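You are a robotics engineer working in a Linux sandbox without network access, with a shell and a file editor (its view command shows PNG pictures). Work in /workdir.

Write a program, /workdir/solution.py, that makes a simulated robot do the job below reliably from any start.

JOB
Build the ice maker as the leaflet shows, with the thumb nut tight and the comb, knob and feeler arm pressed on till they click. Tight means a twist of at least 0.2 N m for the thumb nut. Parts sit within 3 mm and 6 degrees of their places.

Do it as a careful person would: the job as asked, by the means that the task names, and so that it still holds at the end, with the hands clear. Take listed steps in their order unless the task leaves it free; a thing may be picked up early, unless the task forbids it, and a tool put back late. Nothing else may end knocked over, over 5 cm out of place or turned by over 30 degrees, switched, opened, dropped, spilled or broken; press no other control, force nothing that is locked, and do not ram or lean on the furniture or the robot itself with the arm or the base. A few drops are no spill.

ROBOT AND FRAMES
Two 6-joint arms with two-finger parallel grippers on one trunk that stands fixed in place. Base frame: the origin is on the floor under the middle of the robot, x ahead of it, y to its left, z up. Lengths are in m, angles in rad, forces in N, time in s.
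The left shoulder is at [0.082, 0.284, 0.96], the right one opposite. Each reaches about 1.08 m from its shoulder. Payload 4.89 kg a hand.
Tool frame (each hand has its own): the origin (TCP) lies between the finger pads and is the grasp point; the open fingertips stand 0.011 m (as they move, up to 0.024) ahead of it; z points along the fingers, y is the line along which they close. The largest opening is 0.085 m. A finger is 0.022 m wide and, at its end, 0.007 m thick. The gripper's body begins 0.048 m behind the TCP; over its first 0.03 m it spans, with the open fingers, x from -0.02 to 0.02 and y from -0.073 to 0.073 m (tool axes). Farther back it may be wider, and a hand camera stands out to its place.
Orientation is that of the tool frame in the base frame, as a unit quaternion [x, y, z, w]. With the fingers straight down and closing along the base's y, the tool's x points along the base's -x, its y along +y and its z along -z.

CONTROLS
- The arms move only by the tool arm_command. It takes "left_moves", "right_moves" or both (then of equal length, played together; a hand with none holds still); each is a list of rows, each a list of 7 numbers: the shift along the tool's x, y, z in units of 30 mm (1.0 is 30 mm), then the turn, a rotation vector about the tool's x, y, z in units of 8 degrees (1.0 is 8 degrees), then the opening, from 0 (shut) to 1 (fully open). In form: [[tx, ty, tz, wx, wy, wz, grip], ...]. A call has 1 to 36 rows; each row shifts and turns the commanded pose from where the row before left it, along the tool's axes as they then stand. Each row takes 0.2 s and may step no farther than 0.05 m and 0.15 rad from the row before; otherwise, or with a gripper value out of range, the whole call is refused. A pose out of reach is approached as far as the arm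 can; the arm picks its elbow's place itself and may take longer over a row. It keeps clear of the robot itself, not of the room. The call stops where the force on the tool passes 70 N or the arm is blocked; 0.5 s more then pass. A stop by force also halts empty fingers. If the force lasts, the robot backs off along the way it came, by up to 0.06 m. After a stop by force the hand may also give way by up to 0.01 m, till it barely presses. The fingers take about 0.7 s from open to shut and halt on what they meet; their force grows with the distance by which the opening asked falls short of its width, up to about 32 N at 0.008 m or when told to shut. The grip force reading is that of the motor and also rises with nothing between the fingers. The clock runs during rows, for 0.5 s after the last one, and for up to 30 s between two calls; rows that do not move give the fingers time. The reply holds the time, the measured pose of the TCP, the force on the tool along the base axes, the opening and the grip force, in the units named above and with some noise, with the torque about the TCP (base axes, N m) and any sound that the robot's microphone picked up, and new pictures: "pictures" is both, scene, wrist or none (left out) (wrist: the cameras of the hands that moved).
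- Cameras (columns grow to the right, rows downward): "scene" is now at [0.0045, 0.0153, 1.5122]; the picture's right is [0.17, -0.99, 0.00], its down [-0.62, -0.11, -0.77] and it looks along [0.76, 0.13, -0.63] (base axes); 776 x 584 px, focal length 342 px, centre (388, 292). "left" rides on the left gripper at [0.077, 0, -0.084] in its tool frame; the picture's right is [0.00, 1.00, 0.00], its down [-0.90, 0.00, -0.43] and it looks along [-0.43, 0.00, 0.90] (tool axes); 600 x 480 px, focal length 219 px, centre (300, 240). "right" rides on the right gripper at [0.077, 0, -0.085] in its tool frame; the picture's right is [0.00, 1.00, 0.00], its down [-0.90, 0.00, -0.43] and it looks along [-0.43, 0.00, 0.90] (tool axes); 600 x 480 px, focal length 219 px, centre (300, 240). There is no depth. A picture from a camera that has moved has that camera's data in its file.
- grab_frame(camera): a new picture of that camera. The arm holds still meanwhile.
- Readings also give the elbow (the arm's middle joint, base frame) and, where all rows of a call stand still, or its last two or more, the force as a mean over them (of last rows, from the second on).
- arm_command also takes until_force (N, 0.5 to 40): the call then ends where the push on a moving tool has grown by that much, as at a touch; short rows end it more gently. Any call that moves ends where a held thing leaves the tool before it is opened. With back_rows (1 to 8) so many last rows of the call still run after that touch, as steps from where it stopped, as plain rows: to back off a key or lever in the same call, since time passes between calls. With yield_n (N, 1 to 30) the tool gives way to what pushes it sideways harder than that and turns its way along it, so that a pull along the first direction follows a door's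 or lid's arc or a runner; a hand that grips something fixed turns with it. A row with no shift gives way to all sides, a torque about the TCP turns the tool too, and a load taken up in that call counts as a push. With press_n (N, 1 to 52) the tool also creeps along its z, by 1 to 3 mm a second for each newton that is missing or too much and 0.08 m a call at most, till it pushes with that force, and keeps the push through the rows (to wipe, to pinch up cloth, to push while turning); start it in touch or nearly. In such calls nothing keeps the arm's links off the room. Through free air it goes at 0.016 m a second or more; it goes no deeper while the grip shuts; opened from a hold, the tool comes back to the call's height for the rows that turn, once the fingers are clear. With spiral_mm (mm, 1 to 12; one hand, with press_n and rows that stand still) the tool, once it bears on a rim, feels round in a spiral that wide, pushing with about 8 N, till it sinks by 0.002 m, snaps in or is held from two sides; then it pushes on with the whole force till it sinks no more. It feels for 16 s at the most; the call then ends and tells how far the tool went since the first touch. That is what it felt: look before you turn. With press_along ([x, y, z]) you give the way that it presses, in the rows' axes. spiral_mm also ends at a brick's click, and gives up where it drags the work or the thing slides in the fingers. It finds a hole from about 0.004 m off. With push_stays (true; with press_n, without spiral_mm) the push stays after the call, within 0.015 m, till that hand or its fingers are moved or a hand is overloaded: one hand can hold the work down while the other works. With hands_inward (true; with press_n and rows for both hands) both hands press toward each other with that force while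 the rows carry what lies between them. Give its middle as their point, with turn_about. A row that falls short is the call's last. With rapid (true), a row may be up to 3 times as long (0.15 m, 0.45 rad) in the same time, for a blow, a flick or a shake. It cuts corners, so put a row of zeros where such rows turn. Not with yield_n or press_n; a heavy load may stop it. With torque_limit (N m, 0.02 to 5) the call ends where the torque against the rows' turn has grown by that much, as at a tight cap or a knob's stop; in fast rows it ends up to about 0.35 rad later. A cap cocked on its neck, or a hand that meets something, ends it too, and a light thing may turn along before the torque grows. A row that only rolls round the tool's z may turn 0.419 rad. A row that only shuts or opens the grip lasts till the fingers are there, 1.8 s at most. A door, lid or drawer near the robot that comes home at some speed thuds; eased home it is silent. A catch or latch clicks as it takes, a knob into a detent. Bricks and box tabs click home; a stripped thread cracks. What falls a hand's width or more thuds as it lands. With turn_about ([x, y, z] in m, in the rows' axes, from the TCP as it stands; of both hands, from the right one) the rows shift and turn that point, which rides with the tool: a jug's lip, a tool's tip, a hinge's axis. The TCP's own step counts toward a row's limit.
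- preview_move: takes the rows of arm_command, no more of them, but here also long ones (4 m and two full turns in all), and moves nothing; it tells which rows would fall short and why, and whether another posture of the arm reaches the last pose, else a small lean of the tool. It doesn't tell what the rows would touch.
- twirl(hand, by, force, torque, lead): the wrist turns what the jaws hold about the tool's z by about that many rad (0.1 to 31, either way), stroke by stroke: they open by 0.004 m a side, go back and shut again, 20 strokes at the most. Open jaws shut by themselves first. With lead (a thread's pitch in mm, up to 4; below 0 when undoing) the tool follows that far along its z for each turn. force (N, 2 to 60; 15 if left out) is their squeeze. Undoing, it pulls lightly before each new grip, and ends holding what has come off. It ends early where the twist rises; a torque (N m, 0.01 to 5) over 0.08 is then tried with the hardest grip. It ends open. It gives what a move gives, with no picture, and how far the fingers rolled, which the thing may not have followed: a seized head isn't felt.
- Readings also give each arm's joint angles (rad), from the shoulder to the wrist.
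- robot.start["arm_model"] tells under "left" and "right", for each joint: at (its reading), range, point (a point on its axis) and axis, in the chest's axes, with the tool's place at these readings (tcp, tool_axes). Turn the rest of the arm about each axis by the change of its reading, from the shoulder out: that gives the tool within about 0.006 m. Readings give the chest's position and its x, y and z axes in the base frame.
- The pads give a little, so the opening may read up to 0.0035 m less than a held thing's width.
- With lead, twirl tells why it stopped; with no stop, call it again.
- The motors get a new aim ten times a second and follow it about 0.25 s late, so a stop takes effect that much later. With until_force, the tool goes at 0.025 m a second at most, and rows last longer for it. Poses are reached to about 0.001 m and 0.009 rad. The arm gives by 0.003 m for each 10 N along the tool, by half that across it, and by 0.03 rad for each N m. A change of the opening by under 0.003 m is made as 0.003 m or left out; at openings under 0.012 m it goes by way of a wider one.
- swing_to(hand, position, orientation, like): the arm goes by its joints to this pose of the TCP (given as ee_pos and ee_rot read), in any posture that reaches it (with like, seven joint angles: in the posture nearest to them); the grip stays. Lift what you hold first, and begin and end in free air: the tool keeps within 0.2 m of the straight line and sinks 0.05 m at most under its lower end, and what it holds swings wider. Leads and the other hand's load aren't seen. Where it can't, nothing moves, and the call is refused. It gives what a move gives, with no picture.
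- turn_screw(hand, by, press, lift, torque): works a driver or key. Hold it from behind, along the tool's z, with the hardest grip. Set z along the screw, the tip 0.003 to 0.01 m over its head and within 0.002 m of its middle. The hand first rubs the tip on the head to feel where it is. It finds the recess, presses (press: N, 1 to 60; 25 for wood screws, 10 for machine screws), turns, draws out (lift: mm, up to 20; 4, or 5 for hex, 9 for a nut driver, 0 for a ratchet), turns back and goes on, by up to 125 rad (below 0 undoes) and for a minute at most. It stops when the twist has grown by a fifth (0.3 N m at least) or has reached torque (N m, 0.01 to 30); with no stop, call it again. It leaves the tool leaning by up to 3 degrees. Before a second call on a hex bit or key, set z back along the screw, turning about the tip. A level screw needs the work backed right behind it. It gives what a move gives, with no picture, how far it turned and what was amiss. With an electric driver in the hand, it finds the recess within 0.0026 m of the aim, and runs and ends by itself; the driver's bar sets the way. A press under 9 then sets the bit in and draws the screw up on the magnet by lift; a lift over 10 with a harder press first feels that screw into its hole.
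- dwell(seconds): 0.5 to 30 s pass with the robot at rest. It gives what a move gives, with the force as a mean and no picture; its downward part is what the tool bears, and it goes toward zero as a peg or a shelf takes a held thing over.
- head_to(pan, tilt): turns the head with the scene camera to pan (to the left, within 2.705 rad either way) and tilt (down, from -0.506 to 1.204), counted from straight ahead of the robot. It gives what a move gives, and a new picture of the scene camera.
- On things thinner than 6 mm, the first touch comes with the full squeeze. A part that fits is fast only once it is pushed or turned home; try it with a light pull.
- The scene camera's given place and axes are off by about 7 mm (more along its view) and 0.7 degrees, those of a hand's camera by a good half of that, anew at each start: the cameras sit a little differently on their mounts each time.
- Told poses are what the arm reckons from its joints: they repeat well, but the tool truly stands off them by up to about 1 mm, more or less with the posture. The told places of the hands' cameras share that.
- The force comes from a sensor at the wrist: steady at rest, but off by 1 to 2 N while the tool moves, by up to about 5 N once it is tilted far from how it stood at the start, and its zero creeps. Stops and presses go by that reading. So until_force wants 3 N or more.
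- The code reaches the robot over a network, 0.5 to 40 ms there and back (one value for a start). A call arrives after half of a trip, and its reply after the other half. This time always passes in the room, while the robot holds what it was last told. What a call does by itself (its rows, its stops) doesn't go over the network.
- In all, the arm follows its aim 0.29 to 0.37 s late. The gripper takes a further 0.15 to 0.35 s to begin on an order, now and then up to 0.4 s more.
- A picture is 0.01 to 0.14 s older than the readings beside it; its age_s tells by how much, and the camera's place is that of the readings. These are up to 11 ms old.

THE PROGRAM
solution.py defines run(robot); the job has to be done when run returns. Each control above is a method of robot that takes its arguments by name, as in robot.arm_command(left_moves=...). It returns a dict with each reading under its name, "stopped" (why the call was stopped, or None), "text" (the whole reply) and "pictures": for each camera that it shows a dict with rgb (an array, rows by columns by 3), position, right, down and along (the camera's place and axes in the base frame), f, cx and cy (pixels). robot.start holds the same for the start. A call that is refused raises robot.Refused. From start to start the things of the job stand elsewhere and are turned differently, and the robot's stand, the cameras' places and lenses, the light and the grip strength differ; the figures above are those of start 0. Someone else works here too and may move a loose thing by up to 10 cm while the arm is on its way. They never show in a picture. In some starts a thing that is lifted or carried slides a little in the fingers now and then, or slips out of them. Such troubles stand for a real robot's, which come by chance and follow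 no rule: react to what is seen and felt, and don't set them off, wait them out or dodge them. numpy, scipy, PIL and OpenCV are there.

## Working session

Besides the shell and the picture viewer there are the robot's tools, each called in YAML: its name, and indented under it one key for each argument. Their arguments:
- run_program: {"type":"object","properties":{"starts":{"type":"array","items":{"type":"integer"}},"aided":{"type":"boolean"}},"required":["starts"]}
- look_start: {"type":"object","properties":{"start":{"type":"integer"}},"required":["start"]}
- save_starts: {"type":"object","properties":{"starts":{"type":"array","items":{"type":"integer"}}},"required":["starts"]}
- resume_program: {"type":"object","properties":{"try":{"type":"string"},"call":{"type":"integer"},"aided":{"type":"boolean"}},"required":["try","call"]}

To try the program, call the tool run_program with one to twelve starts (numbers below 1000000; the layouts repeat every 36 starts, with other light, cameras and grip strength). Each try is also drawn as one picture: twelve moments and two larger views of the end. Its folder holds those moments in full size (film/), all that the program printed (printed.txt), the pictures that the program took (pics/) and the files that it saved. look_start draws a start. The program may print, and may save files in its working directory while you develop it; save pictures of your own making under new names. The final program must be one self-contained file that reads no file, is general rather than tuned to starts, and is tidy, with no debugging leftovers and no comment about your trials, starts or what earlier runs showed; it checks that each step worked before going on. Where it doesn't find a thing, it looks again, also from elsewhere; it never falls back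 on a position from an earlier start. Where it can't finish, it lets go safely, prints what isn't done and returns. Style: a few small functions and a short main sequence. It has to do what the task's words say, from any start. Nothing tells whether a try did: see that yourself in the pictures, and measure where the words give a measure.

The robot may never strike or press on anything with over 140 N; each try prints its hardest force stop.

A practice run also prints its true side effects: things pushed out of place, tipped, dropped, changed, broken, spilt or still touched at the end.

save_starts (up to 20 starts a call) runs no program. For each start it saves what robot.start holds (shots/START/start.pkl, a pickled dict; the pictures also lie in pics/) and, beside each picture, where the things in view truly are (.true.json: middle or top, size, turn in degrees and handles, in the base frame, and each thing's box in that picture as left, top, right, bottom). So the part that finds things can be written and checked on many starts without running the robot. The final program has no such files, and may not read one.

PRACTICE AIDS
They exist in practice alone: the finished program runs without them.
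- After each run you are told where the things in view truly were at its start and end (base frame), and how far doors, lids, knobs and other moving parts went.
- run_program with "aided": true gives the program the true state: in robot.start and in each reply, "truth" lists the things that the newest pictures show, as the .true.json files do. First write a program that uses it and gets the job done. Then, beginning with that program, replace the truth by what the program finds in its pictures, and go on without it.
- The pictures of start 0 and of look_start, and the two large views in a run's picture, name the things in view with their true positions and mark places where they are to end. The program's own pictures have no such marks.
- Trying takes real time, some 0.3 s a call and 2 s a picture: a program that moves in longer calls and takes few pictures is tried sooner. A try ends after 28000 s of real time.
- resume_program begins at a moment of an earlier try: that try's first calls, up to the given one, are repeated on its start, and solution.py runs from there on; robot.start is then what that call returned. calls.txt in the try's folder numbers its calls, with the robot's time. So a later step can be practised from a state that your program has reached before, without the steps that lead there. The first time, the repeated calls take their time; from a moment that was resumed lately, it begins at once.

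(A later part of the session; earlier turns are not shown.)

```bash
cd /workdir; cat src/c_vision* src/d_search*
```

```text
# ---------------------------------------------------------------- seeing

MOUNT = pose((76.85, -0.14, -84.6), (0, -25.5, 0)) @ flat(yaw=90)
HAND_OUTLINE = np.array([       # stretches of the open hand's outline, in the tool frame
    (-10.97, 42.74, -24.19, -10.98, 42.77, 5.0), (-5.0, 42.71, 11.16, 6.0, 42.59, 10.91),
    (10.95, 43.18, 7.66, 10.96, 47.61, 7.84), (11.04, 49.05, 5.99, 11.03, 49.09, 0.02),
    (8.17, 58.11, -30.84, 7.42, 63.29, -32.25), (12.1, 73.6, -42.62, 12.39, 71.57, -56.28),
    (-11.93, 60.46, -53.34, -11.98, 61.91, -42.4), (17.7, 39.07, -55.8, 17.63, 32.29, -63.76),
    (10.43, 6.5, -48.55, 10.63, 12.0, -48.5)]).reshape(-1, 2, 3)
LYING = (30, 30, 0.2, 0.1, 0.1, 30)     # how far a thing on the counter may be off a guess
LOOSE = (10, 10, 10, 15, 15, 15)        # the same for one that has fallen
CELL, PAD = 2.0, 90


def sample(image, uv):
    uv = uv.astype(np.float32)
    return cv2.remap(image, uv[..., 0], uv[..., 1], cv2.INTER_CUBIC, borderMode=cv2.BORDER_REPLICATE)


def grain(rgb):
    """Edge direction at each pixel as cosine and sine of its double; near 0 where no edge is."""
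    log = cv2.GaussianBlur(np.log(np.maximum(rgb, 0) + 25), (0, 0), 0.7)
    gx, gy = cv2.Sobel(log, -1, 1, 0, scale=1 / 8), cv2.Sobel(log, -1, 0, 1, scale=1 / 8)
    xx, yy, xy = ((a * b).mean(2) for a, b in ((gx, gx), (gy, gy), (gx, gy)))
    return np.dstack([xx - yy, 2 * xy]) / (xx + yy + 0.02 ** 2)[..., None]


def doubled(n):
    return np.stack([n[..., 0] ** 2 - n[..., 1] ** 2, 2 * n[..., 0] * n[..., 1]], -1)


class View:
    """One picture of a hand camera, with the pose that the hand had."""

    def __init__(self, picture, tcp, mount, width):
        self.rgb = picture["rgb"].astype(np.float32)
        self.f, self.centre = picture["f"], np.array([picture["cx"], picture["cy"]]) - 0.5
        told = np.stack([picture["right"], picture["down"], picture["along"]], 1)
        self.tool = pose(tcp, turn_of(told @ MOUNT[:3, :3].T))
        self.camera = self.tool @ mount
        self.hand = hand_shape(round(width)), self.tool

    def pixel(self, points):
        local = carry(inv(self.camera), points)
        return self.centre + self.f * local[..., :2] / np.maximum(local[..., 2:], 10)

    def shows(self, points, others):
        """Which of these points are in the picture and hidden by none of the other things."""
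        seen = (abs(self.pixel(points) - self.centre) < self.centre - 3).all(1)
        for shape, T in others:
            seen &= ~shape.hides(carry(inv(T), points), (inv(T) @ self.camera)[:3, 3])
        return seen

    def across(self, points, along):
        """Pixels of these edge points and the edges' normals there."""
        uv = self.pixel(points)
        return uv, unit(self.pixel(points + 0.1 * along) - uv) @ [[0, -1], [1, 0]]

    def edges_of(self, shape, T, others):
        k = shape.seen_from((inv(T) @ self.camera)[:3, 3])
        points, along = carry(T, shape.points[k]), shape.along[k] @ T[:3, :3].T
        end_on = abs((unit(points - self.camera[:3, 3]) * along).sum(1)) > 0.96
        keep = self.shows(points, [self.hand, *others]) & ~end_on
        return points[keep], along[keep]

    def nearest_edge(self, uv, n, reach):
        """Distance along n to the likeliest edge within reach (pixels), and its contrast."""
        s = np.arange(-2 * reach - 2, 2 * reach + 2.5) / 2
        line, side = uv[:, None] + s[:, None] * n[:, None], n[:, None] @ [[0, 1], [-1, 0]]
        profile = sum(sample(self.rgb, line + d * side) for d in (-1, 0, 1)) / 3
        slope = norm(profile[:, 2:] - profile[:, :-2], axis=2) / np.sqrt(3)
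        a, b, c, s = slope[:, :-2], slope[:, 1:-1], slope[:, 2:], s[2:-2]
        merit = np.where((b > a) & (b >= c), np.sqrt(b) * np.exp(-(s / reach) ** 2), 0)
        best = np.arange(len(uv)), merit.argmax(1)
        a, b, c = a[best], b[best], c[best]
        return s[best[1]] + np.clip((a - c) / (a - 2 * b + c - 1e-6), -1, 1) / 4, b * (merit[best] > 0)

    def pull(self, points, along, about, reach):
        """Normal equations for the shift and turn that bring edge points onto the picture's edges."""
        uv, n = self.across(points, along)
        off, contrast = self.nearest_edge(uv, n, reach)
        weight = contrast ** 2 / (contrast ** 2 + 64) / (1 + (4 * off / reach) ** 2)
        depth = carry(inv(self.camera), points)[:, 2:]
        push = np.c_[self.f * n, -(n * (uv - self.centre)).sum(1)] / depth @ self.camera[:3, :3].T
        axes = about[:3, :3]
        J = np.c_[push @ axes, np.radians(np.cross(points - about[:3, 3], push)) @ axes]
        return J.T * weight @ J, J.T @ (weight * off)

    @cached_property
    def grain(self):
        return grain(self.rgb)

    @cached_property
    def clear(self):
        """1 at the pixels that the hand does not cover."""
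        uv = np.dstack(np.meshgrid(*(np.arange(1.5, n, 4) for n in self.rgb.shape[1::-1])))
        far = carry(self.camera, 300 * np.dstack([(uv - self.centre) / self.f, 1 + 0 * uv[..., 0]]))
        clear = self.shows(far.reshape(-1, 3), [self.hand]).reshape(uv.shape[:2])
        return cv2.resize(cv2.erode(clear.astype(np.float32), None), None, fx=4, fy=4)


def calibrate(picture):
    """The camera's true pose on the hand, from the outline of the open fingers."""
    view = View(picture, (0, 0, 0), MOUNT, 85)
    view.camera = MOUNT
    start, end = HAND_OUTLINE[:, None, 0], HAND_OUTLINE[:, None, 1]
    points = (start + (end - start) * np.linspace(0.04, 0.96, 14)[:, None]).reshape(-1, 3)
    along = np.repeat(unit(end - start)[:, 0], 14, 0)
    points, along = np.vstack([points, points * (1, -1, 1)]), np.vstack([along, along * (-1, 1, -1)])
    log = cv2.GaussianBlur(np.log(view.rgb.mean(2) + 20), (0, 0), 2)
    slope = np.dstack([cv2.Sobel(log, -1, 1, 0), cv2.Sobel(log, -1, 0, 1)])
    slope /= norm(slope, axis=2, keepdims=True) + 0.4
    shifts = np.mgrid[-9:10, -9:10, -20:21:2].reshape(3, -1).T @ MOUNT[:3, :3].T
    merit = (sample(slope, view.pixel(points - shifts[:, None])) * view.across(points, along)[1]).sum((1, 2))
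    about, stiff = pose(MOUNT[:3, 3]), np.diag(1 / np.square((10, 10, 10, 0.6, 0.6, 0.6)))
    move = np.r_[-shifts[merit.argmax()], 0, 0, 0]
    for reach in (5, 4, 3, 3, 2, 2, 1.5, 1.5):
        moved = carry(about @ pose(move[:3], move[3:]) @ inv(about), points)
        uv, n = view.across(moved, along)
        bright, dark = sample(view.rgb, np.stack([uv + reach * n, uv - reach * n])).mean(2)
        keep = (bright > dark + 15) & view.shows(moved, [])
        H, b = view.pull(moved[keep], along[keep], about, reach)
        move += np.linalg.solve(H + stiff, b - stiff @ move)
    return about @ inv(pose(move[:3], move[3:])) @ inv(about) @ MOUNT


def fit(shape, T, views, spread=LYING, others=(), reaches=(3, 2, 2, 1.5, 1.5), about=None):
    """Moves a shape from pose T, as far as spread allows, till its edges lie on the pictures'."""
    about = pose(carry(T, shape.middle)) if about is None else about
    stiff, move, start = np.diag(1 / np.square(spread)), np.zeros(6), inv(about) @ T
    for i, reach in enumerate(reaches):
        if i % 3 == 0:
            edges = [(view, *view.edges_of(shape, T, others)) for view in views]
            edges = [(v, carry(inv(T), p), d @ T[:3, :3]) for v, p, d in edges if len(p)]
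        H, b = stiff, -stiff @ move
        for view, points, along in edges:
            more = view.pull(carry(T, points), along @ T[:3, :3].T, about @ pose(move[:3]), reach)
            H, b = H + more[0], b + more[1]
        move = move + np.linalg.solve(H, b)
        T = about @ pose(move[:3], move[3:]) @ start
    return T


def likeness(shape, T, views, others=(), moves=np.eye(4)[None]):
    """How well the pictures show the shape's edges, from 0 up to 1, after each of these moves."""
    total, count, turns = np.zeros(len(moves)), 5, moves[:, :3, :3].transpose(0, 2, 1)
    for view in views:
        points, along = view.edges_of(shape, T, others)
        if len(points):
            uv, n = view.across(points @ turns + moves[:, None, :3, 3], along @ turns)
            total, count = total + (sample(view.grain, uv) * doubled(n)).sum((1, 2)), count + len(points)
    return total.squeeze() / count


def grid_of_moves(x=(0,), y=(0,), z=(0,), tip=(0,), yaw=(0,)):
    return np.array([pose(move[:3], (0, *move[3:])) for move in product(x, y, z, tip, yaw)])


NUDGES = grid_of_moves(x=range(-5, 6), y=range(-5, 6))


def refine(shape, T, views, others=(), moves=NUDGES, spread=LYING, about=None, doubts=0):
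    """Tries all these moves, so as not to take one edge for another, and fits the best."""
    about = pose(carry(T, shape.middle)) if about is None else about
    moves = about @ moves @ inv(about)
    move = moves[(likeness(shape, T, views, others, moves) - doubts).argmax()]
    return fit(shape, move @ T, views, spread, others, about=about)


SPINS = grid_of_moves(x=(-0.5, 0, 0.5), y=(-0.5, 0, 0.5), yaw=range(-90, 90, 2))


def aligned(part, T, views, others):
    """The thermostat is round, so its tabs alone tell how it is turned."""
    if part is not THERMOSTAT:
        return T
    doubts = 0.12 * np.sqrt(abs(SPINS[:, 1, 0]))
    tabs = refine(TAB_ENDS, T, views, others, SPINS, (0.5, 0.5, 0.2, 0.1, 0.1, 30), T, doubts)
    return T @ flat(yaw=yaw_of(inv(T) @ tabs))


def polish(shape, T, views, others, spread):
    """Tries ever smaller random moves, in the ways that spread leaves free, and fits the best."""
    for size in (4, 2, 1):
        about = pose(carry(T, shape.middle), turn_of(T) * (spread is LOOSE))
        corners = carry(inv(about) @ T, shape.corners)
        levers = [norm(np.delete(corners, i, 1), axis=1).max() for i in range(3)]
        scale = size * np.r_[1, 1, 1, np.degrees(1) / levers] * (np.array(spread) > 1)
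        steps = np.vstack([np.zeros(6), np.random.default_rng(size).normal(size=(300, 6))]) * scale
        T = refine(shape, T, views, others, pose(steps[:, :3], steps[:, 3:]), spread, about)
    return T


def coloured(rgb, colour):
    r, g, b = np.moveaxis(np.log(np.maximum(rgb, 0) + 10), -1, 0)
    light = rgb.max(-1)
    return {"blue": b - r > 0.24, "red": r - g > 0.42, "gold": (g - b > 0.42) & (r - g < 0.42),
            "dark": light < 115,
            "pale": (light > 90) & (abs(r - g) < 0.2) & (abs(g - b) < 0.27)}[colour]


def tint_match(part, T, views, others=()):
    """How well the part shows its colours, from 0 up to 1, for the colour that fits worst."""
    hits = {colour: [] for colour, _ in part.tints}
    for view in views:
        for colour, points in part.tints_seen_from((inv(T) @ view.camera)[:3, 3]):
            points = carry(T, points)
            points = points[view.shows(points + 8 * unit(view.camera[:3, 3] - points), [view.hand, *others])]
            if len(points):
                hits[colour] += list(coloured(sample(view.rgb, view.pixel(points)[None])[0], colour))
    return min(min(1, 1.3 * np.mean(hit)) if hit else 0.8 * (rank > 0) for rank, hit in enumerate(hits.values()))


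def some(items, count):
    return items[np.random.default_rng(0).permutation(len(items))[:count]]


class Chart:
    """The pictures laid onto level planes over a patch of the counter, as seen from above."""

    def __init__(self, views, low, high, things=()):
        self.views, self.low, self.things, self.layers = views, np.array(low, float), things, {}
        self.grid = np.dstack(np.meshgrid(*(np.arange(a, b, CELL / 2) for a, b in zip(low, high))))

    def layer(self, z):
        """Edge directions and colours at this height as a mean over the views, and where it is free."""
        if z not in self.layers:
            points = np.dstack([self.grid, np.full(self.grid.shape[:2], COUNTER + z)])
            cells, total, weights = points[::2, ::2], 0, 0.01
            for view in self.views:
                uv = view.pixel(points).astype(np.float32)
                rgb = sample(view.rgb, uv)
                steep = (unit(view.camera[:3, 3] - cells)[..., 2:] ** 4).astype(np.float32)
                weight = cv2.remap(view.clear, uv[::2, ::2], None, cv2.INTER_LINEAR)[..., None] * steep
                edges = grain(rgb)
                edges = cv2.GaussianBlur(edges, (0, 0), 1.2) - cv2.blur(edges, (15, 15))
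                total, weights = total + weight * np.dstack([edges, rgb])[::2, ::2], weights + weight
            free = ~occupied(cells.reshape(-1, 3), self.things).reshape(cells.shape[:2])
            self.layers[z] = *np.dsplit(total / weights, [2]), free
        return self.layers[z]

    def votes(self, z, what):
        """How far the cells at this height are free, or show this colour or this edge direction."""
        edges, rgb, free = self.layer(z)
        if isinstance(what, str):
            return np.pad(np.float32(free if what == "free" else coloured(rgb, what)), PAD)
        return np.pad(edges @ -np.float32([np.cos(what), np.sin(what)]), PAD)

    def guesses(self, part, rest, level):
        """Scores and poses of the part, the way up that rest has, at this height over the counter."""
        def tally(points, whats):
            total = np.zeros(self.grid[::2, ::2].shape[:2], np.float32)
            for (j, i, k), what in zip(np.round(points / (CELL, CELL, 4)).astype(int).tolist(), whats):
                total += votes(4 * k, what)[PAD + i:, PAD + j:][:len(total), :total.shape[1]]
            return total / len(points)

        rest = pose((0, 0, -COUNTER)) @ rest
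        shape, eye, votes = part.shape, carry(inv(rest), (0, 0, 5000)), cache(self.votes)
        k = shape.seen_from(eye)
        k = k[(abs(shape.along[k] @ rest[2, :3]) < 0.6) & (carry(rest, shape.points[k])[:, 2] > 3)]
        k = k[np.unique(np.round(carry(rest, shape.points[k])[:, :2] / 1.3), axis=0, return_index=True)[1]]
        weight, k = np.sqrt(len(k)), some(k, 70)
        spots = [(what, some(p, 8)) for what, p in (*part.tints_seen_from(eye), ("free", shape.inner)) if len(p)]
        step = min(15, 190 / norm(carry(rest, shape.corners)[:, :2], axis=1).max())
        for yaw in np.arange(0, 1 + (part.period if tilt_of(rest) < 1 else 360), step):
            S = flat(z=level, yaw=yaw) @ rest
            angles = np.round(np.arctan2(*doubled(shape.along[k] @ S[:2, :3].T).T[::-1]) * 2) / 2
            score = weight * tally(carry(S, shape.points[k]), angles.tolist())
            score *= 0.5 + np.min([tally(carry(S, p), [what] * len(p)) for what, p in spots], 0)
            for _ in range(3):
                i, j = np.unravel_index(score.argmax(), score.shape)
                yield score[i, j], flat(*self.low + CELL * np.array((j, i)), COUNTER) @ S
                score[max(0, i - 6):i + 7, max(0, j - 6):j + 7] = -1


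def occupied(points, things):
    inside = np.zeros(len(points), bool)
    for shape, T in things:
        inside |= shape.holds(carry(inv(T), points))
    return inside


def resting(part, R):
    """The part turned by R, with its middle at x = y = 0 and its lowest corner on the counter."""
    R = pose(turn=turn_of(R))
    return pose((*-carry(R, part.shape.middle)[:2], COUNTER - carry(R, part.shape.corners)[:, 2].min())) @ R


def rests_at(part, ways):
    """The part resting at each of these tilts and sides, unless that stands it on end."""
    rests = (resting(part, pose(turn=(tilt, 0, 0)) @ flat(yaw=side)) for tilt, side in ways)
    return [rest for rest in rests if carry(rest, part.shape.middle)[2] < COUNTER + 55]


def rests_of(part):
    """Ways up in which the part may lie on the bare counter: on the larger faces of its hull."""
    hull, ways = ConvexHull(part.shape.corners), {}
    a, b, c = hull.points[hull.simplices.T]
    for x, y, z in -hull.equations[np.argsort(-norm(np.cross(b - a, c - a), axis=1)), :3]:
        tilt = np.degrees(np.arccos(np.clip(z, -1, 1)))
        side = np.degrees(np.arctan2(x, y)) % (part.period or 1) * (abs(z) < 0.9999)
        ways.setdefault((round(tilt / 15), round(side / 22.5)), (tilt, side))
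    return rests_at(part, ways.values())[:20]


def tumbles(part):
    """Ways up in which the part may lie on other things."""
    counts = {tilt: max(1, 4 * round(4 * np.sin(np.radians(tilt)))) for tilt in np.arange(0, 181, 22.5)}
    return rests_at(part, [(tilt, side) for tilt in counts
                           for side in np.arange(0, part.period or 1, 360 / counts[tilt])])


def gap_between(part, T1, T2):
    """How far the part's corners move, at most, from one pose to the other."""
    corners = part.shape.corners if part.period == 360 else np.array([(0, 0, 0), (0, 0, 15)])
    return norm(carry(T1, corners) - carry(T2, corners), axis=1).max()


def middle_of(part, T):
    return carry(T, part.shape.middle)[:2]


def apart(part, poses):
    """The first of these poses in each place."""
    middles = np.array([middle_of(part, T) for T in poses])
    return [T for i, T in enumerate(poses) if (norm(middles[:i] - middles[i], axis=1) > 35).all()]


def flattened(T):
    return flat(*T[:2, 3], COUNTER, yaw_of(T))


def lies_flat(part, T):
    return gap_between(part, T, flattened(T)) < 4


def settled(part, T):
    return flattened(T) if lies_flat(part, T) else T


def nearest_views(views, T, count=3):
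    good = [v for v in views if v.shows(T[None, :3, 3], [v.hand])[0]]
    return sorted(good, key=lambda v: norm(v.camera[:3, 3] - T[:3, 3]))[:count]


def merit_of(part, T, views, others=()):
    return likeness(part.shape, T, views, others) * (0.2 + 0.8 * tint_match(part, T, views, others))


def evidence_for(part, T, views, others):
    """Grows with the length of the pictures' edges that the part accounts for at this pose."""
    total = 0
    for view in views:
        uv, n = view.across(*view.edges_of(part.shape, T, others))
        if len(uv):
            _, cell, crowd = np.unique(np.round(uv / 2) @ (1, 1000), return_inverse=True, return_counts=True)
            total += (((sample(view.grain, uv[None])[0] * doubled(n)).sum(1) - 0.25) / crowd[cell]).sum()
    return total * tint_match(part, T, views, others)


def possible(part, T, others):
    """Whether the part would lie on something at this pose, and within nothing."""
    inner = carry(T, part.shape.inner)
    low = inner[:, 2].min() - COUNTER
    return part is MOLD or (low > -5 and (low < 8 or occupied(inner - (0, 0, 9), others).any())
                            and occupied(inner, others).mean() < 0.2)


def alike(part, T1, T2):
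    return gap_between(part, T1, T2) < 12 and T1[:3, 2] @ T2[:3, 2] > 0.85


def shortlist(part, chart, around, rests, level, count):
    """The best guesses that are possible and differ from each other."""
    poses, guesses = [], [guess for rest in rests for guess in chart.guesses(part, rest, level)]
    for _, T in sorted(guesses, key=lambda guess: -guess[0])[:1000]:
        if possible(part, T, around(part, T)) and not any(alike(part, T, other) for other in poses):
            poses.append(T)
        if len(poses) == count:
            break
    return poses


def detect(part, chart, around, fallen=False):
    """Poses in which the part is seen, the likeliest first; around(part, T) gives the other things."""
    guesses, found = shortlist(part, chart, around, [resting(part, np.eye(4))], 0, 10), []
    if fallen:
        guesses += [T for rest in rests_of(part) for T in shortlist(part, chart, around, [rest], 0, 4)]
        for z in range(0, 73, 8):
            if z == 0 or not chart.layer(z - 4)[2].all():
                guesses += shortlist(part, chart, around, tumbles(part), z, 12)
    for T in guesses:
        views, others = nearest_views(chart.views, T @ pose(part.shape.middle)), around(part, T)
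        for spread, trust in ((LYING, 1), (LOOSE, 0.95))[:1 + fallen]:
            T = polish(part.shape, T, views, others, spread)
            if possible(part, T, others) and merit_of(part, T, views, others) > part.plain:
                found.append((trust * evidence_for(part, T, chart.views, others), aligned(part, T, views, others)))
    return [T for _, T in sorted(found, key=lambda finding: -finding[0])]
```

```bash
cd /workdir; cat src/e_arm* src/f_plan*
```

```text
# ---------------------------------------------------------------- the arms

DOWN = pose(turn=(0, 180, 0))
HIGH = COUNTER + 100        # whatever travels passes above this


def leaned(T, lean):
    """The pose turned about its own origin by a rotation vector in the base's axes."""
    return pose(T[:3, 3], lean) @ pose(turn=turn_of(T))


def lean_of(tool):
    return tilt_of(tool @ DOWN)


def raised(T, by):
    return pose((0, 0, by)) @ T


def backed(T, by):
    return T @ pose((0, 0, -by))


class Arm:
    def __init__(self, robot, side):
        self.robot, self.side = robot, side
        self.sign = 1 if side == "left" else -1
        self.shoulder = np.array([60, 420 * self.sign, 960])
        self.mount = calibrate(robot.start["pictures"][side])
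        self.opening, self.clicked = 85.0, False
        self.load, self.held = None, np.eye(4)      # the part in the fingers and its pose in them
        self.note(robot.start)

    def note(self, reply):
        turn = Rotation.from_quat(reply[self.side + "_ee_rot"]).as_rotvec(degrees=True)
        self.tool = pose(1000 * np.array(reply[self.side + "_ee_pos"]), turn)
        self.width = 1000 * reply[self.side + "_width"]
        self.force = np.array(reply[self.side + "_ft_force"])
        self.clicked |= any(sound in str(reply.get("heard")) for sound in ("snap", "click"))
        return reply

    def posture(self, T):
        """Spare reach at this tool pose, and the heading of the plane in which the arm bends."""
        wrist = T[:3, 3] - 242 * T[:3, 2] - self.shoulder
        heading = np.arctan2(wrist[1], wrist[0]) + self.sign * np.arcsin(134 / norm(wrist[:2]))
        ahead = np.array([np.cos(heading), np.sin(heading), 0])
        end = wrist - 100 * unit(np.cross(T[:3, 2], np.cross((0, 0, 1), ahead)))
        return 817 - np.hypot(end @ ahead, end[2]), np.degrees(heading)

    def angles(self, T):
        """The tool's lean about the base's x and y, and its yaw as the wrist has to wind it."""
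        lean = unit(np.cross((0, 0, -1), T[:3, 2])) * lean_of(T)
        heading = self.posture(T)[1]
        yaw = yaw_of(leaned(T, -lean) @ DOWN)
        return np.r_[lean[:2], heading + (yaw - heading + 180) % 360 - 180]

    def reaches(self, T):
        """Whether the arm gets there, without its wrist wound up or down on the counter."""
        spare, heading = self.posture(T)
        return spare > 6 and abs(self.angles(T)[2] - heading) < 160 and T[:3, 2] @ flat(yaw=heading)[:3, 0] < 0.66

    def stretched(self, T):
        """The pose, leaned outward as far as is needed to reach it."""
        outward = unit(np.cross(T[:3, 3] - self.shoulder, (0, 0, 1)))
        for _ in range(20):
            if self.posture(T)[0] > 8:
                break
            T = leaned(T, 2 * outward)
        return T

    def drawn_up(self, T, by):
        """A load goes straight up; empty fingers draw back along themselves."""
        return self.stretched(raised(T, by) if self.load else backed(T, by / -T[2, 2]))

    def lifted(self, T):
        """The pose drawn up till the hand and its load pass over all that is on the counter."""
        ends = np.vstack([(0, 0, 24), *(carry(self.held, self.load.shape.corners) if self.load else ())])
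        height = HIGH + 30 * (lean_of(T) > 38)
        for _ in range(2):
            T = self.drawn_up(T, max(0, height - carry(T, ends)[:, 2].min()))
        return T

    def way_up(self):
        top = self.lifted(self.tool)
        return self.drawn_up(self.tool, min(25, top[2, 3] - self.tool[2, 3])), top

    def command(self, rows, **options):
        rows = [[*map(float, r), self.opening / 85] for r in rows]
        for i in range(0, len(rows), 36):
            reply = self.note(self.robot.arm_command(**{self.side + "_moves": rows[i:i + 36]}, **options))
            if reply["stopped"]:
                break
        if self.load and (self.width < 3 or "left the tool" in str(reply["stopped"])):
            part, T, self.load, self.held = self.load, self.tool @ self.held, None, np.eye(4)
            raise Astray(part, T, "has slipped out of the fingers")
        return reply

    def move(self, *way, step=40.0, **options):
        """Goes in straight lines through these poses; tells whether it was stopped."""
        rows, T = [], self.tool
        for goal in way:
            ends = [np.r_[P[:3, 3], self.angles(P)] for P in (T, goal)]
            change = ends[1] - ends[0]
            count = int(max(norm(change[:3]) / step, norm(change[3:]) / 7)) + 1
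            for x in np.linspace(*ends, count + 1)[1:]:
                after = pose(x[:3], (*x[3:5], 0)) @ flat(yaw=x[5]) @ DOWN
                rows.append(np.r_[(inv(T) @ after)[:3, 3] / 30, turn_of(inv(T) @ after) / 8])
                T = after
        return self.command(rows, **options)["stopped"]

    def go(self, *way, **options):
        """Moves through what should be free air."""
        stopped = self.move(*way, **options)
        if stopped or norm(self.force) > 25 or norm(self.tool[:3, 3] - way[-1][:3, 3]) > 20:
            raise Mishap(f"the {self.side} arm did not get through")

    def settle(self, goal):
        """Corrects till the joints, which stick a little, have the tool or its load at the goal."""
        held = self.held
        self.go(goal @ inv(held), step=15)
        for _ in range(6):
            miss = inv(goal) @ self.tool @ held
            if norm(miss[:2, 3]) < 0.45 and abs(miss[2, 3]) < 1.2 and abs(turn_of(miss)).max() < 0.45:
                break
            self.go(self.tool @ held @ pose(-0.7 * miss[:3, 3], -0.7 * turn_of(miss)) @ inv(held))

    def lower(self, goal, clear):
        """Lets the tool or its load down till it bears."""
        self.settle(raised(goal, clear))
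        self.move(raised(goal, -3) @ inv(self.held), step=1.5, until_force=6)

    def height_over(self, goal):
        return (self.tool @ self.held - goal)[2, 3]

    def let_go(self, play):
        self.load, self.held = None, np.eye(4)
        self.set_opening(self.width + play)
        self.go(*self.way_up(), step=15)

    def set_opening(self, width):
        self.opening = min(85.0, width)
        self.command(np.zeros((1, 6)))

    def look(self):
        picture = self.command(np.zeros((1, 6)), pictures="wrist")["pictures"][self.side]
        return View(picture, self.tool[:3, 3], self.mount, self.width)


# ---------------------------------------------------------------- choosing grips and places

LEANS = (0, 10, -10, 20, -20, 30, -30)


@dataclass
class Hold:
    """One way for one arm to hold a part."""
    arm: Arm
    tool: np.ndarray    # in the part's frame
    width: float
    opening: float
    cost: float


def twins(part, T):
    """The poses in which the part looks the same as at T."""
    return [T @ flat(yaw=yaw) for yaw in range(0, 360, part.period or 30)]


def holds_of(part, arms, leans=(0,), grips=None):
    for arm, (rank, (x, y, z, yaw, width)), flip, lean in product(
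            arms, enumerate(grips or part.grips), (0, 180), leans):
        tips = flat(x, y, z + 9 * abs(np.sin(np.radians(lean))), yaw + flip + 90)
        tool = backed(tips @ DOWN @ pose(turn=(0, lean, 0)), tip_length(width))
        cost = 150 * (part.period == 360 and rank > 0)
        yield Hold(arm, tool, width, min(85, width + part.play), cost)


@cache
def odd_holds(part, arm):
    """Holds from all sides, for a part that has fallen over or is hard to get at."""
    holds, play = [], min(8, part.play)
    for (x, y, z, yaw, width), lean, aside, depth in product(
            part.pinches, range(0, 360, 10), (0, 4, -4, 8, -8), (9, 5, 2)):
        line = pose((x, y, z), (90, 0, 0) if yaw is None else (0, 0, yaw + 90))
        tool = line @ pose(turn=(0, lean, 0)) @ pose((aside, 0, depth - tip_length(width)))
        if not clash(hand_shape(round(width + play)), tool, part.shape, np.eye(4), 1):
            cost = 400 - 15 * depth + 8 * abs(aside)
            holds += [Hold(arm, tool @ flat(yaw=flip), width, width + play, cost) for flip in (0, 180)]
    return holds


def hold_in(arm):
    return Hold(arm, inv(arm.held), arm.width, min(85, arm.width + arm.load.play), 0)


def in_reach(hold, T, rise=25):
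    return all(hold.arm.reaches(backed(T @ hold.tool, by)) for by in (0, rise))


def strain(hold, T):
    """Grows as the hand leans or turns its camera away from the robot, and as the arm reaches out."""
    tool = T @ hold.tool
    return abs(hold.arm.angles(tool)[2]) + max(0, 60 - hold.arm.posture(tool)[0]) + 8 * lean_of(tool)


def has_room(hold, T, things, margin=2.4):
    bodies = hand_shape(round(hold.opening)), CAMERA
    return not any(clash(body, T @ hold.tool, *thing, margin) for body in bodies for thing in things)


def from_above(hold, T):
    """Whether the hand comes down steeply enough and stays off the counter."""
    tool = T @ hold.tool
    bodies = hand_shape(round(hold.width)), hand_shape(round(hold.opening)), CAMERA
    return tool[2, 2] < -0.56 and all(carry(tool, body.corners)[:, 2].min() > COUNTER + 0.3 for body in bodies)


def suiting(holds, rest):
    return [hold for hold in holds if from_above(hold, rest)]


def nearly_upright(part, T):
    return resting(part, pose(turn=(22, 0, 0)) @ flat(yaw=np.degrees(np.arctan2(*T[2, :2]))))


def landed(T):
    """A part that is let go of nearly upright tips onto its foot."""
    return T if tilt_of(T) > 45 else flattened(T)


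def between(T1, T2, count=5):
    move = inv(T1) @ T2
    return [T1 @ pose(s * move[:3, 3], s * turn_of(move)) for s in np.linspace(0, 1, count)]


class Layout:
    """Where the things are, and what follows from that for the arms."""

    def __init__(self, arms):
        self.arms = arms
        self.where = {}     # poses of the mold and of the loose parts
        self.built = {}     # poses of the parts that are in, in the mold's frame
        self.area = None    # outline of the patch of counter on which the kit was laid out
        self.back = np.inf  # the x beyond which tall things may stand

    def around(self, part=None, T=None):
        """The other things, given this pose of one of them; what is built goes with the mold."""
        poses = self.where | ({} if T is None else {part: T})
        poses |= {other: poses[MOLD] @ seat for other, seat in self.built.items()}
        poses |= {arm.load: arm.tool @ arm.held for arm in self.arms if arm.load}
        return [(other.shape, S) for other, S in poses.items() if other is not part]

    def mark_area(self):
        corners = np.vstack([carry(T, shape.corners) for shape, T in self.around()])[:, :2]
        front = corners * (0, 1) + (corners[:, 0].min(), 0)
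        self.area = ConvexHull(np.vstack([corners, front]))
        self.back = middle_of(MOLD, self.where[MOLD])[0] + 110

    def on_area(self, part, T):
        sides = self.area.equations
        return (carry(T, part.shape.corners)[:, :2] @ sides[:, :2].T + sides[:, 2]).max() < 6

    def can_take(self, hold, part, T):
        """Whether the hand gets there, with camera and wrist clear of what stands behind the kit."""
        tool = T @ hold.tool
        return (from_above(hold, T) and (tool @ MOUNT)[0, 3] < self.back
                and (tool[0, 2] > -0.2 or backed(tool, 380)[0, 3] < self.back - 40)
                and in_reach(hold, T) and has_room(hold, T, self.around(part)))

    def takes(self, part, holds):
        """Those of the holds with which the part can be taken as it lies, the best first."""
        T = self.where[part]
        return sorted((hold for hold in holds if self.can_take(hold, part, T)),
                      key=lambda hold: hold.cost + strain(hold, T))

    def puts(self, part, holds, M, margin=0.2):
        """The holds with which the part goes into a mold at M, each with the seat that suits it best."""
        maker, found = [(MOLD.shape, np.eye(4)), *((p.shape, T) for p, T in self.built.items())], []
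        for hold in holds:
            seats = [seat for seat in twins(part, pose(part.place))
                     if in_reach(hold, M @ seat, part.entry + 6)]
            seat = min(seats, key=lambda seat: strain(hold, M @ seat), default=None)
            if seats and has_room(hold, seat, maker, margin):
                found.append((hold, seat))
        return found

    def direct_way(self, part):
        def cost(way):
            return way[0].cost + strain(way[0], self.where[part]) + strain(way[0], self.where[MOLD] @ way[1])
        holds = self.takes(part, holds_of(part, self.arms)) if tilt_of(self.where[part]) < 15 else ()
        return min(self.puts(part, holds, self.where[MOLD]), key=cost, default=None)

    def hemmed_in(self, part, T, M):
        """Whether the part would be struck as the mold goes to M, or be out of grasp beside it."""
        finished = [(MOLD.shape, M)] + [(other.shape, M @ pose(other.place)) for other in STEPS]
        path = between(self.where[MOLD], M)[1:] if M is not self.where[MOLD] else ()
        return (any(clash(MOLD.shape, P, part.shape, T, 10) for P in path)
                or not any(has_room(hold, T, finished, 5) for hold in holds_of(part, self.arms[:1])))

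    def free_spots(self, part, rest, T, M):
        """Poses of the part, the way up that rest has, with room all round; the nearest to T first."""
        grid = np.mgrid[500:1000:20, -660:660:20].reshape(2, -1).T
        grid = grid[np.argsort(norm(grid - middle_of(part, T), axis=1))]
        for margin, xy, turn in product((20, 8), grid, sorted(range(-180, 180, 30), key=abs)):
            S = flat(*xy, 0, yaw_of(T) + turn) @ rest
            if (self.on_area(part, S) and not any(clash(part.shape, S, *thing, margin) for thing in self.around(part))
                    and not (tilt_of(rest) < 1 and self.hemmed_in(part, S, M))):
                yield S

    def stages(self, part, M):
        """Ways up to set the part down in, each with holds to get it there and holds to go on with."""
        T, upright = self.where[part], resting(part, np.eye(4))
        puts = [hold for hold, _ in self.puts(part, holds_of(part, self.arms), M)]
        yield upright, self.takes(part, holds_of(part, self.arms, LEANS)), puts
        holds = [hold for arm in self.arms for hold in odd_holds(part, arm)]
        takes = self.takes(part, holds)
        yield upright, takes, puts
        if tilt_of(T) > 50:
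            yield nearly_upright(part, T), takes, puts
            sides = rests_at(part, [(90, side) for side in range(0, 360, 90)])
            for rest in (resting(part, T), *sides):
                yield rest, takes, suiting(holds, upright) + suiting(holds, nearly_upright(part, rest))
            yield resting(part, T), takes, [hold for rest in sides if tilt_of(T) > 135 for hold in suiting(holds, rest)]

    def relay(self, part, M):
        """A hold and a spot to set the part down at, on its way into a mold at M."""
        for rest, takes, onward in self.stages(part, M):
            takes, onward = suiting(takes, rest)[:40], suiting(onward, landed(rest))[:200]
            for S in self.free_spots(part, rest, self.where[part], M) if takes and onward else ():
                if any(in_reach(hold, landed(S), 50) and self.can_take(hold, part, landed(S)) for hold in onward):
                    for hold in takes:
                        if self.can_take(hold, part, S):
                            return hold, S
        raise Astray(part, self.where[part], "cannot be taken as it lies")

    def arms_for(self, part, M):
        over = M @ flat(*part.place) @ flat(*part.grips[0][:2], part.grips[0][2] + part.entry + 30) @ DOWN
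        return [arm for arm in self.arms if arm.posture(over)[0] > 12]

    def in_the_way(self, M):
        return [part for part, T in self.where.items() if part is not MOLD and self.hemmed_in(part, T, M)]

    def mold_spot(self):
        """The handiest pose of the mold in which an upright hand reaches all its empty places."""
        M, todo = self.where[MOLD], [part for part in STEPS if part not in self.built]
        if all(self.arms_for(part, M) for part in todo):
            return M
        takers = {part: {hold.arm for hold in self.takes(part, holds_of(part, self.arms))}
                  for part in todo if part in self.where}
        spots = []
        for x, y in product(range(-160, 1, 10), range(-100, 101, 10)):
            S = pose((x, y, 0)) @ M
            arms = {part: set(self.arms_for(part, S)) for part in todo}
            if all(arms.values()) and self.on_area(MOLD, pose((20, 0, 0)) @ S):
                spots.append((np.hypot(x, y) + 15 * sum(not arms[p] & takers[p] for p in takers), S))
        if not spots:
            raise Mishap("there is no room to draw the mold nearer")
        spots.sort(key=lambda spot: spot[0])
        return min(spots[:60], key=lambda spot: spot[0] + 25 * len(self.in_the_way(spot[1])))[1]
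```

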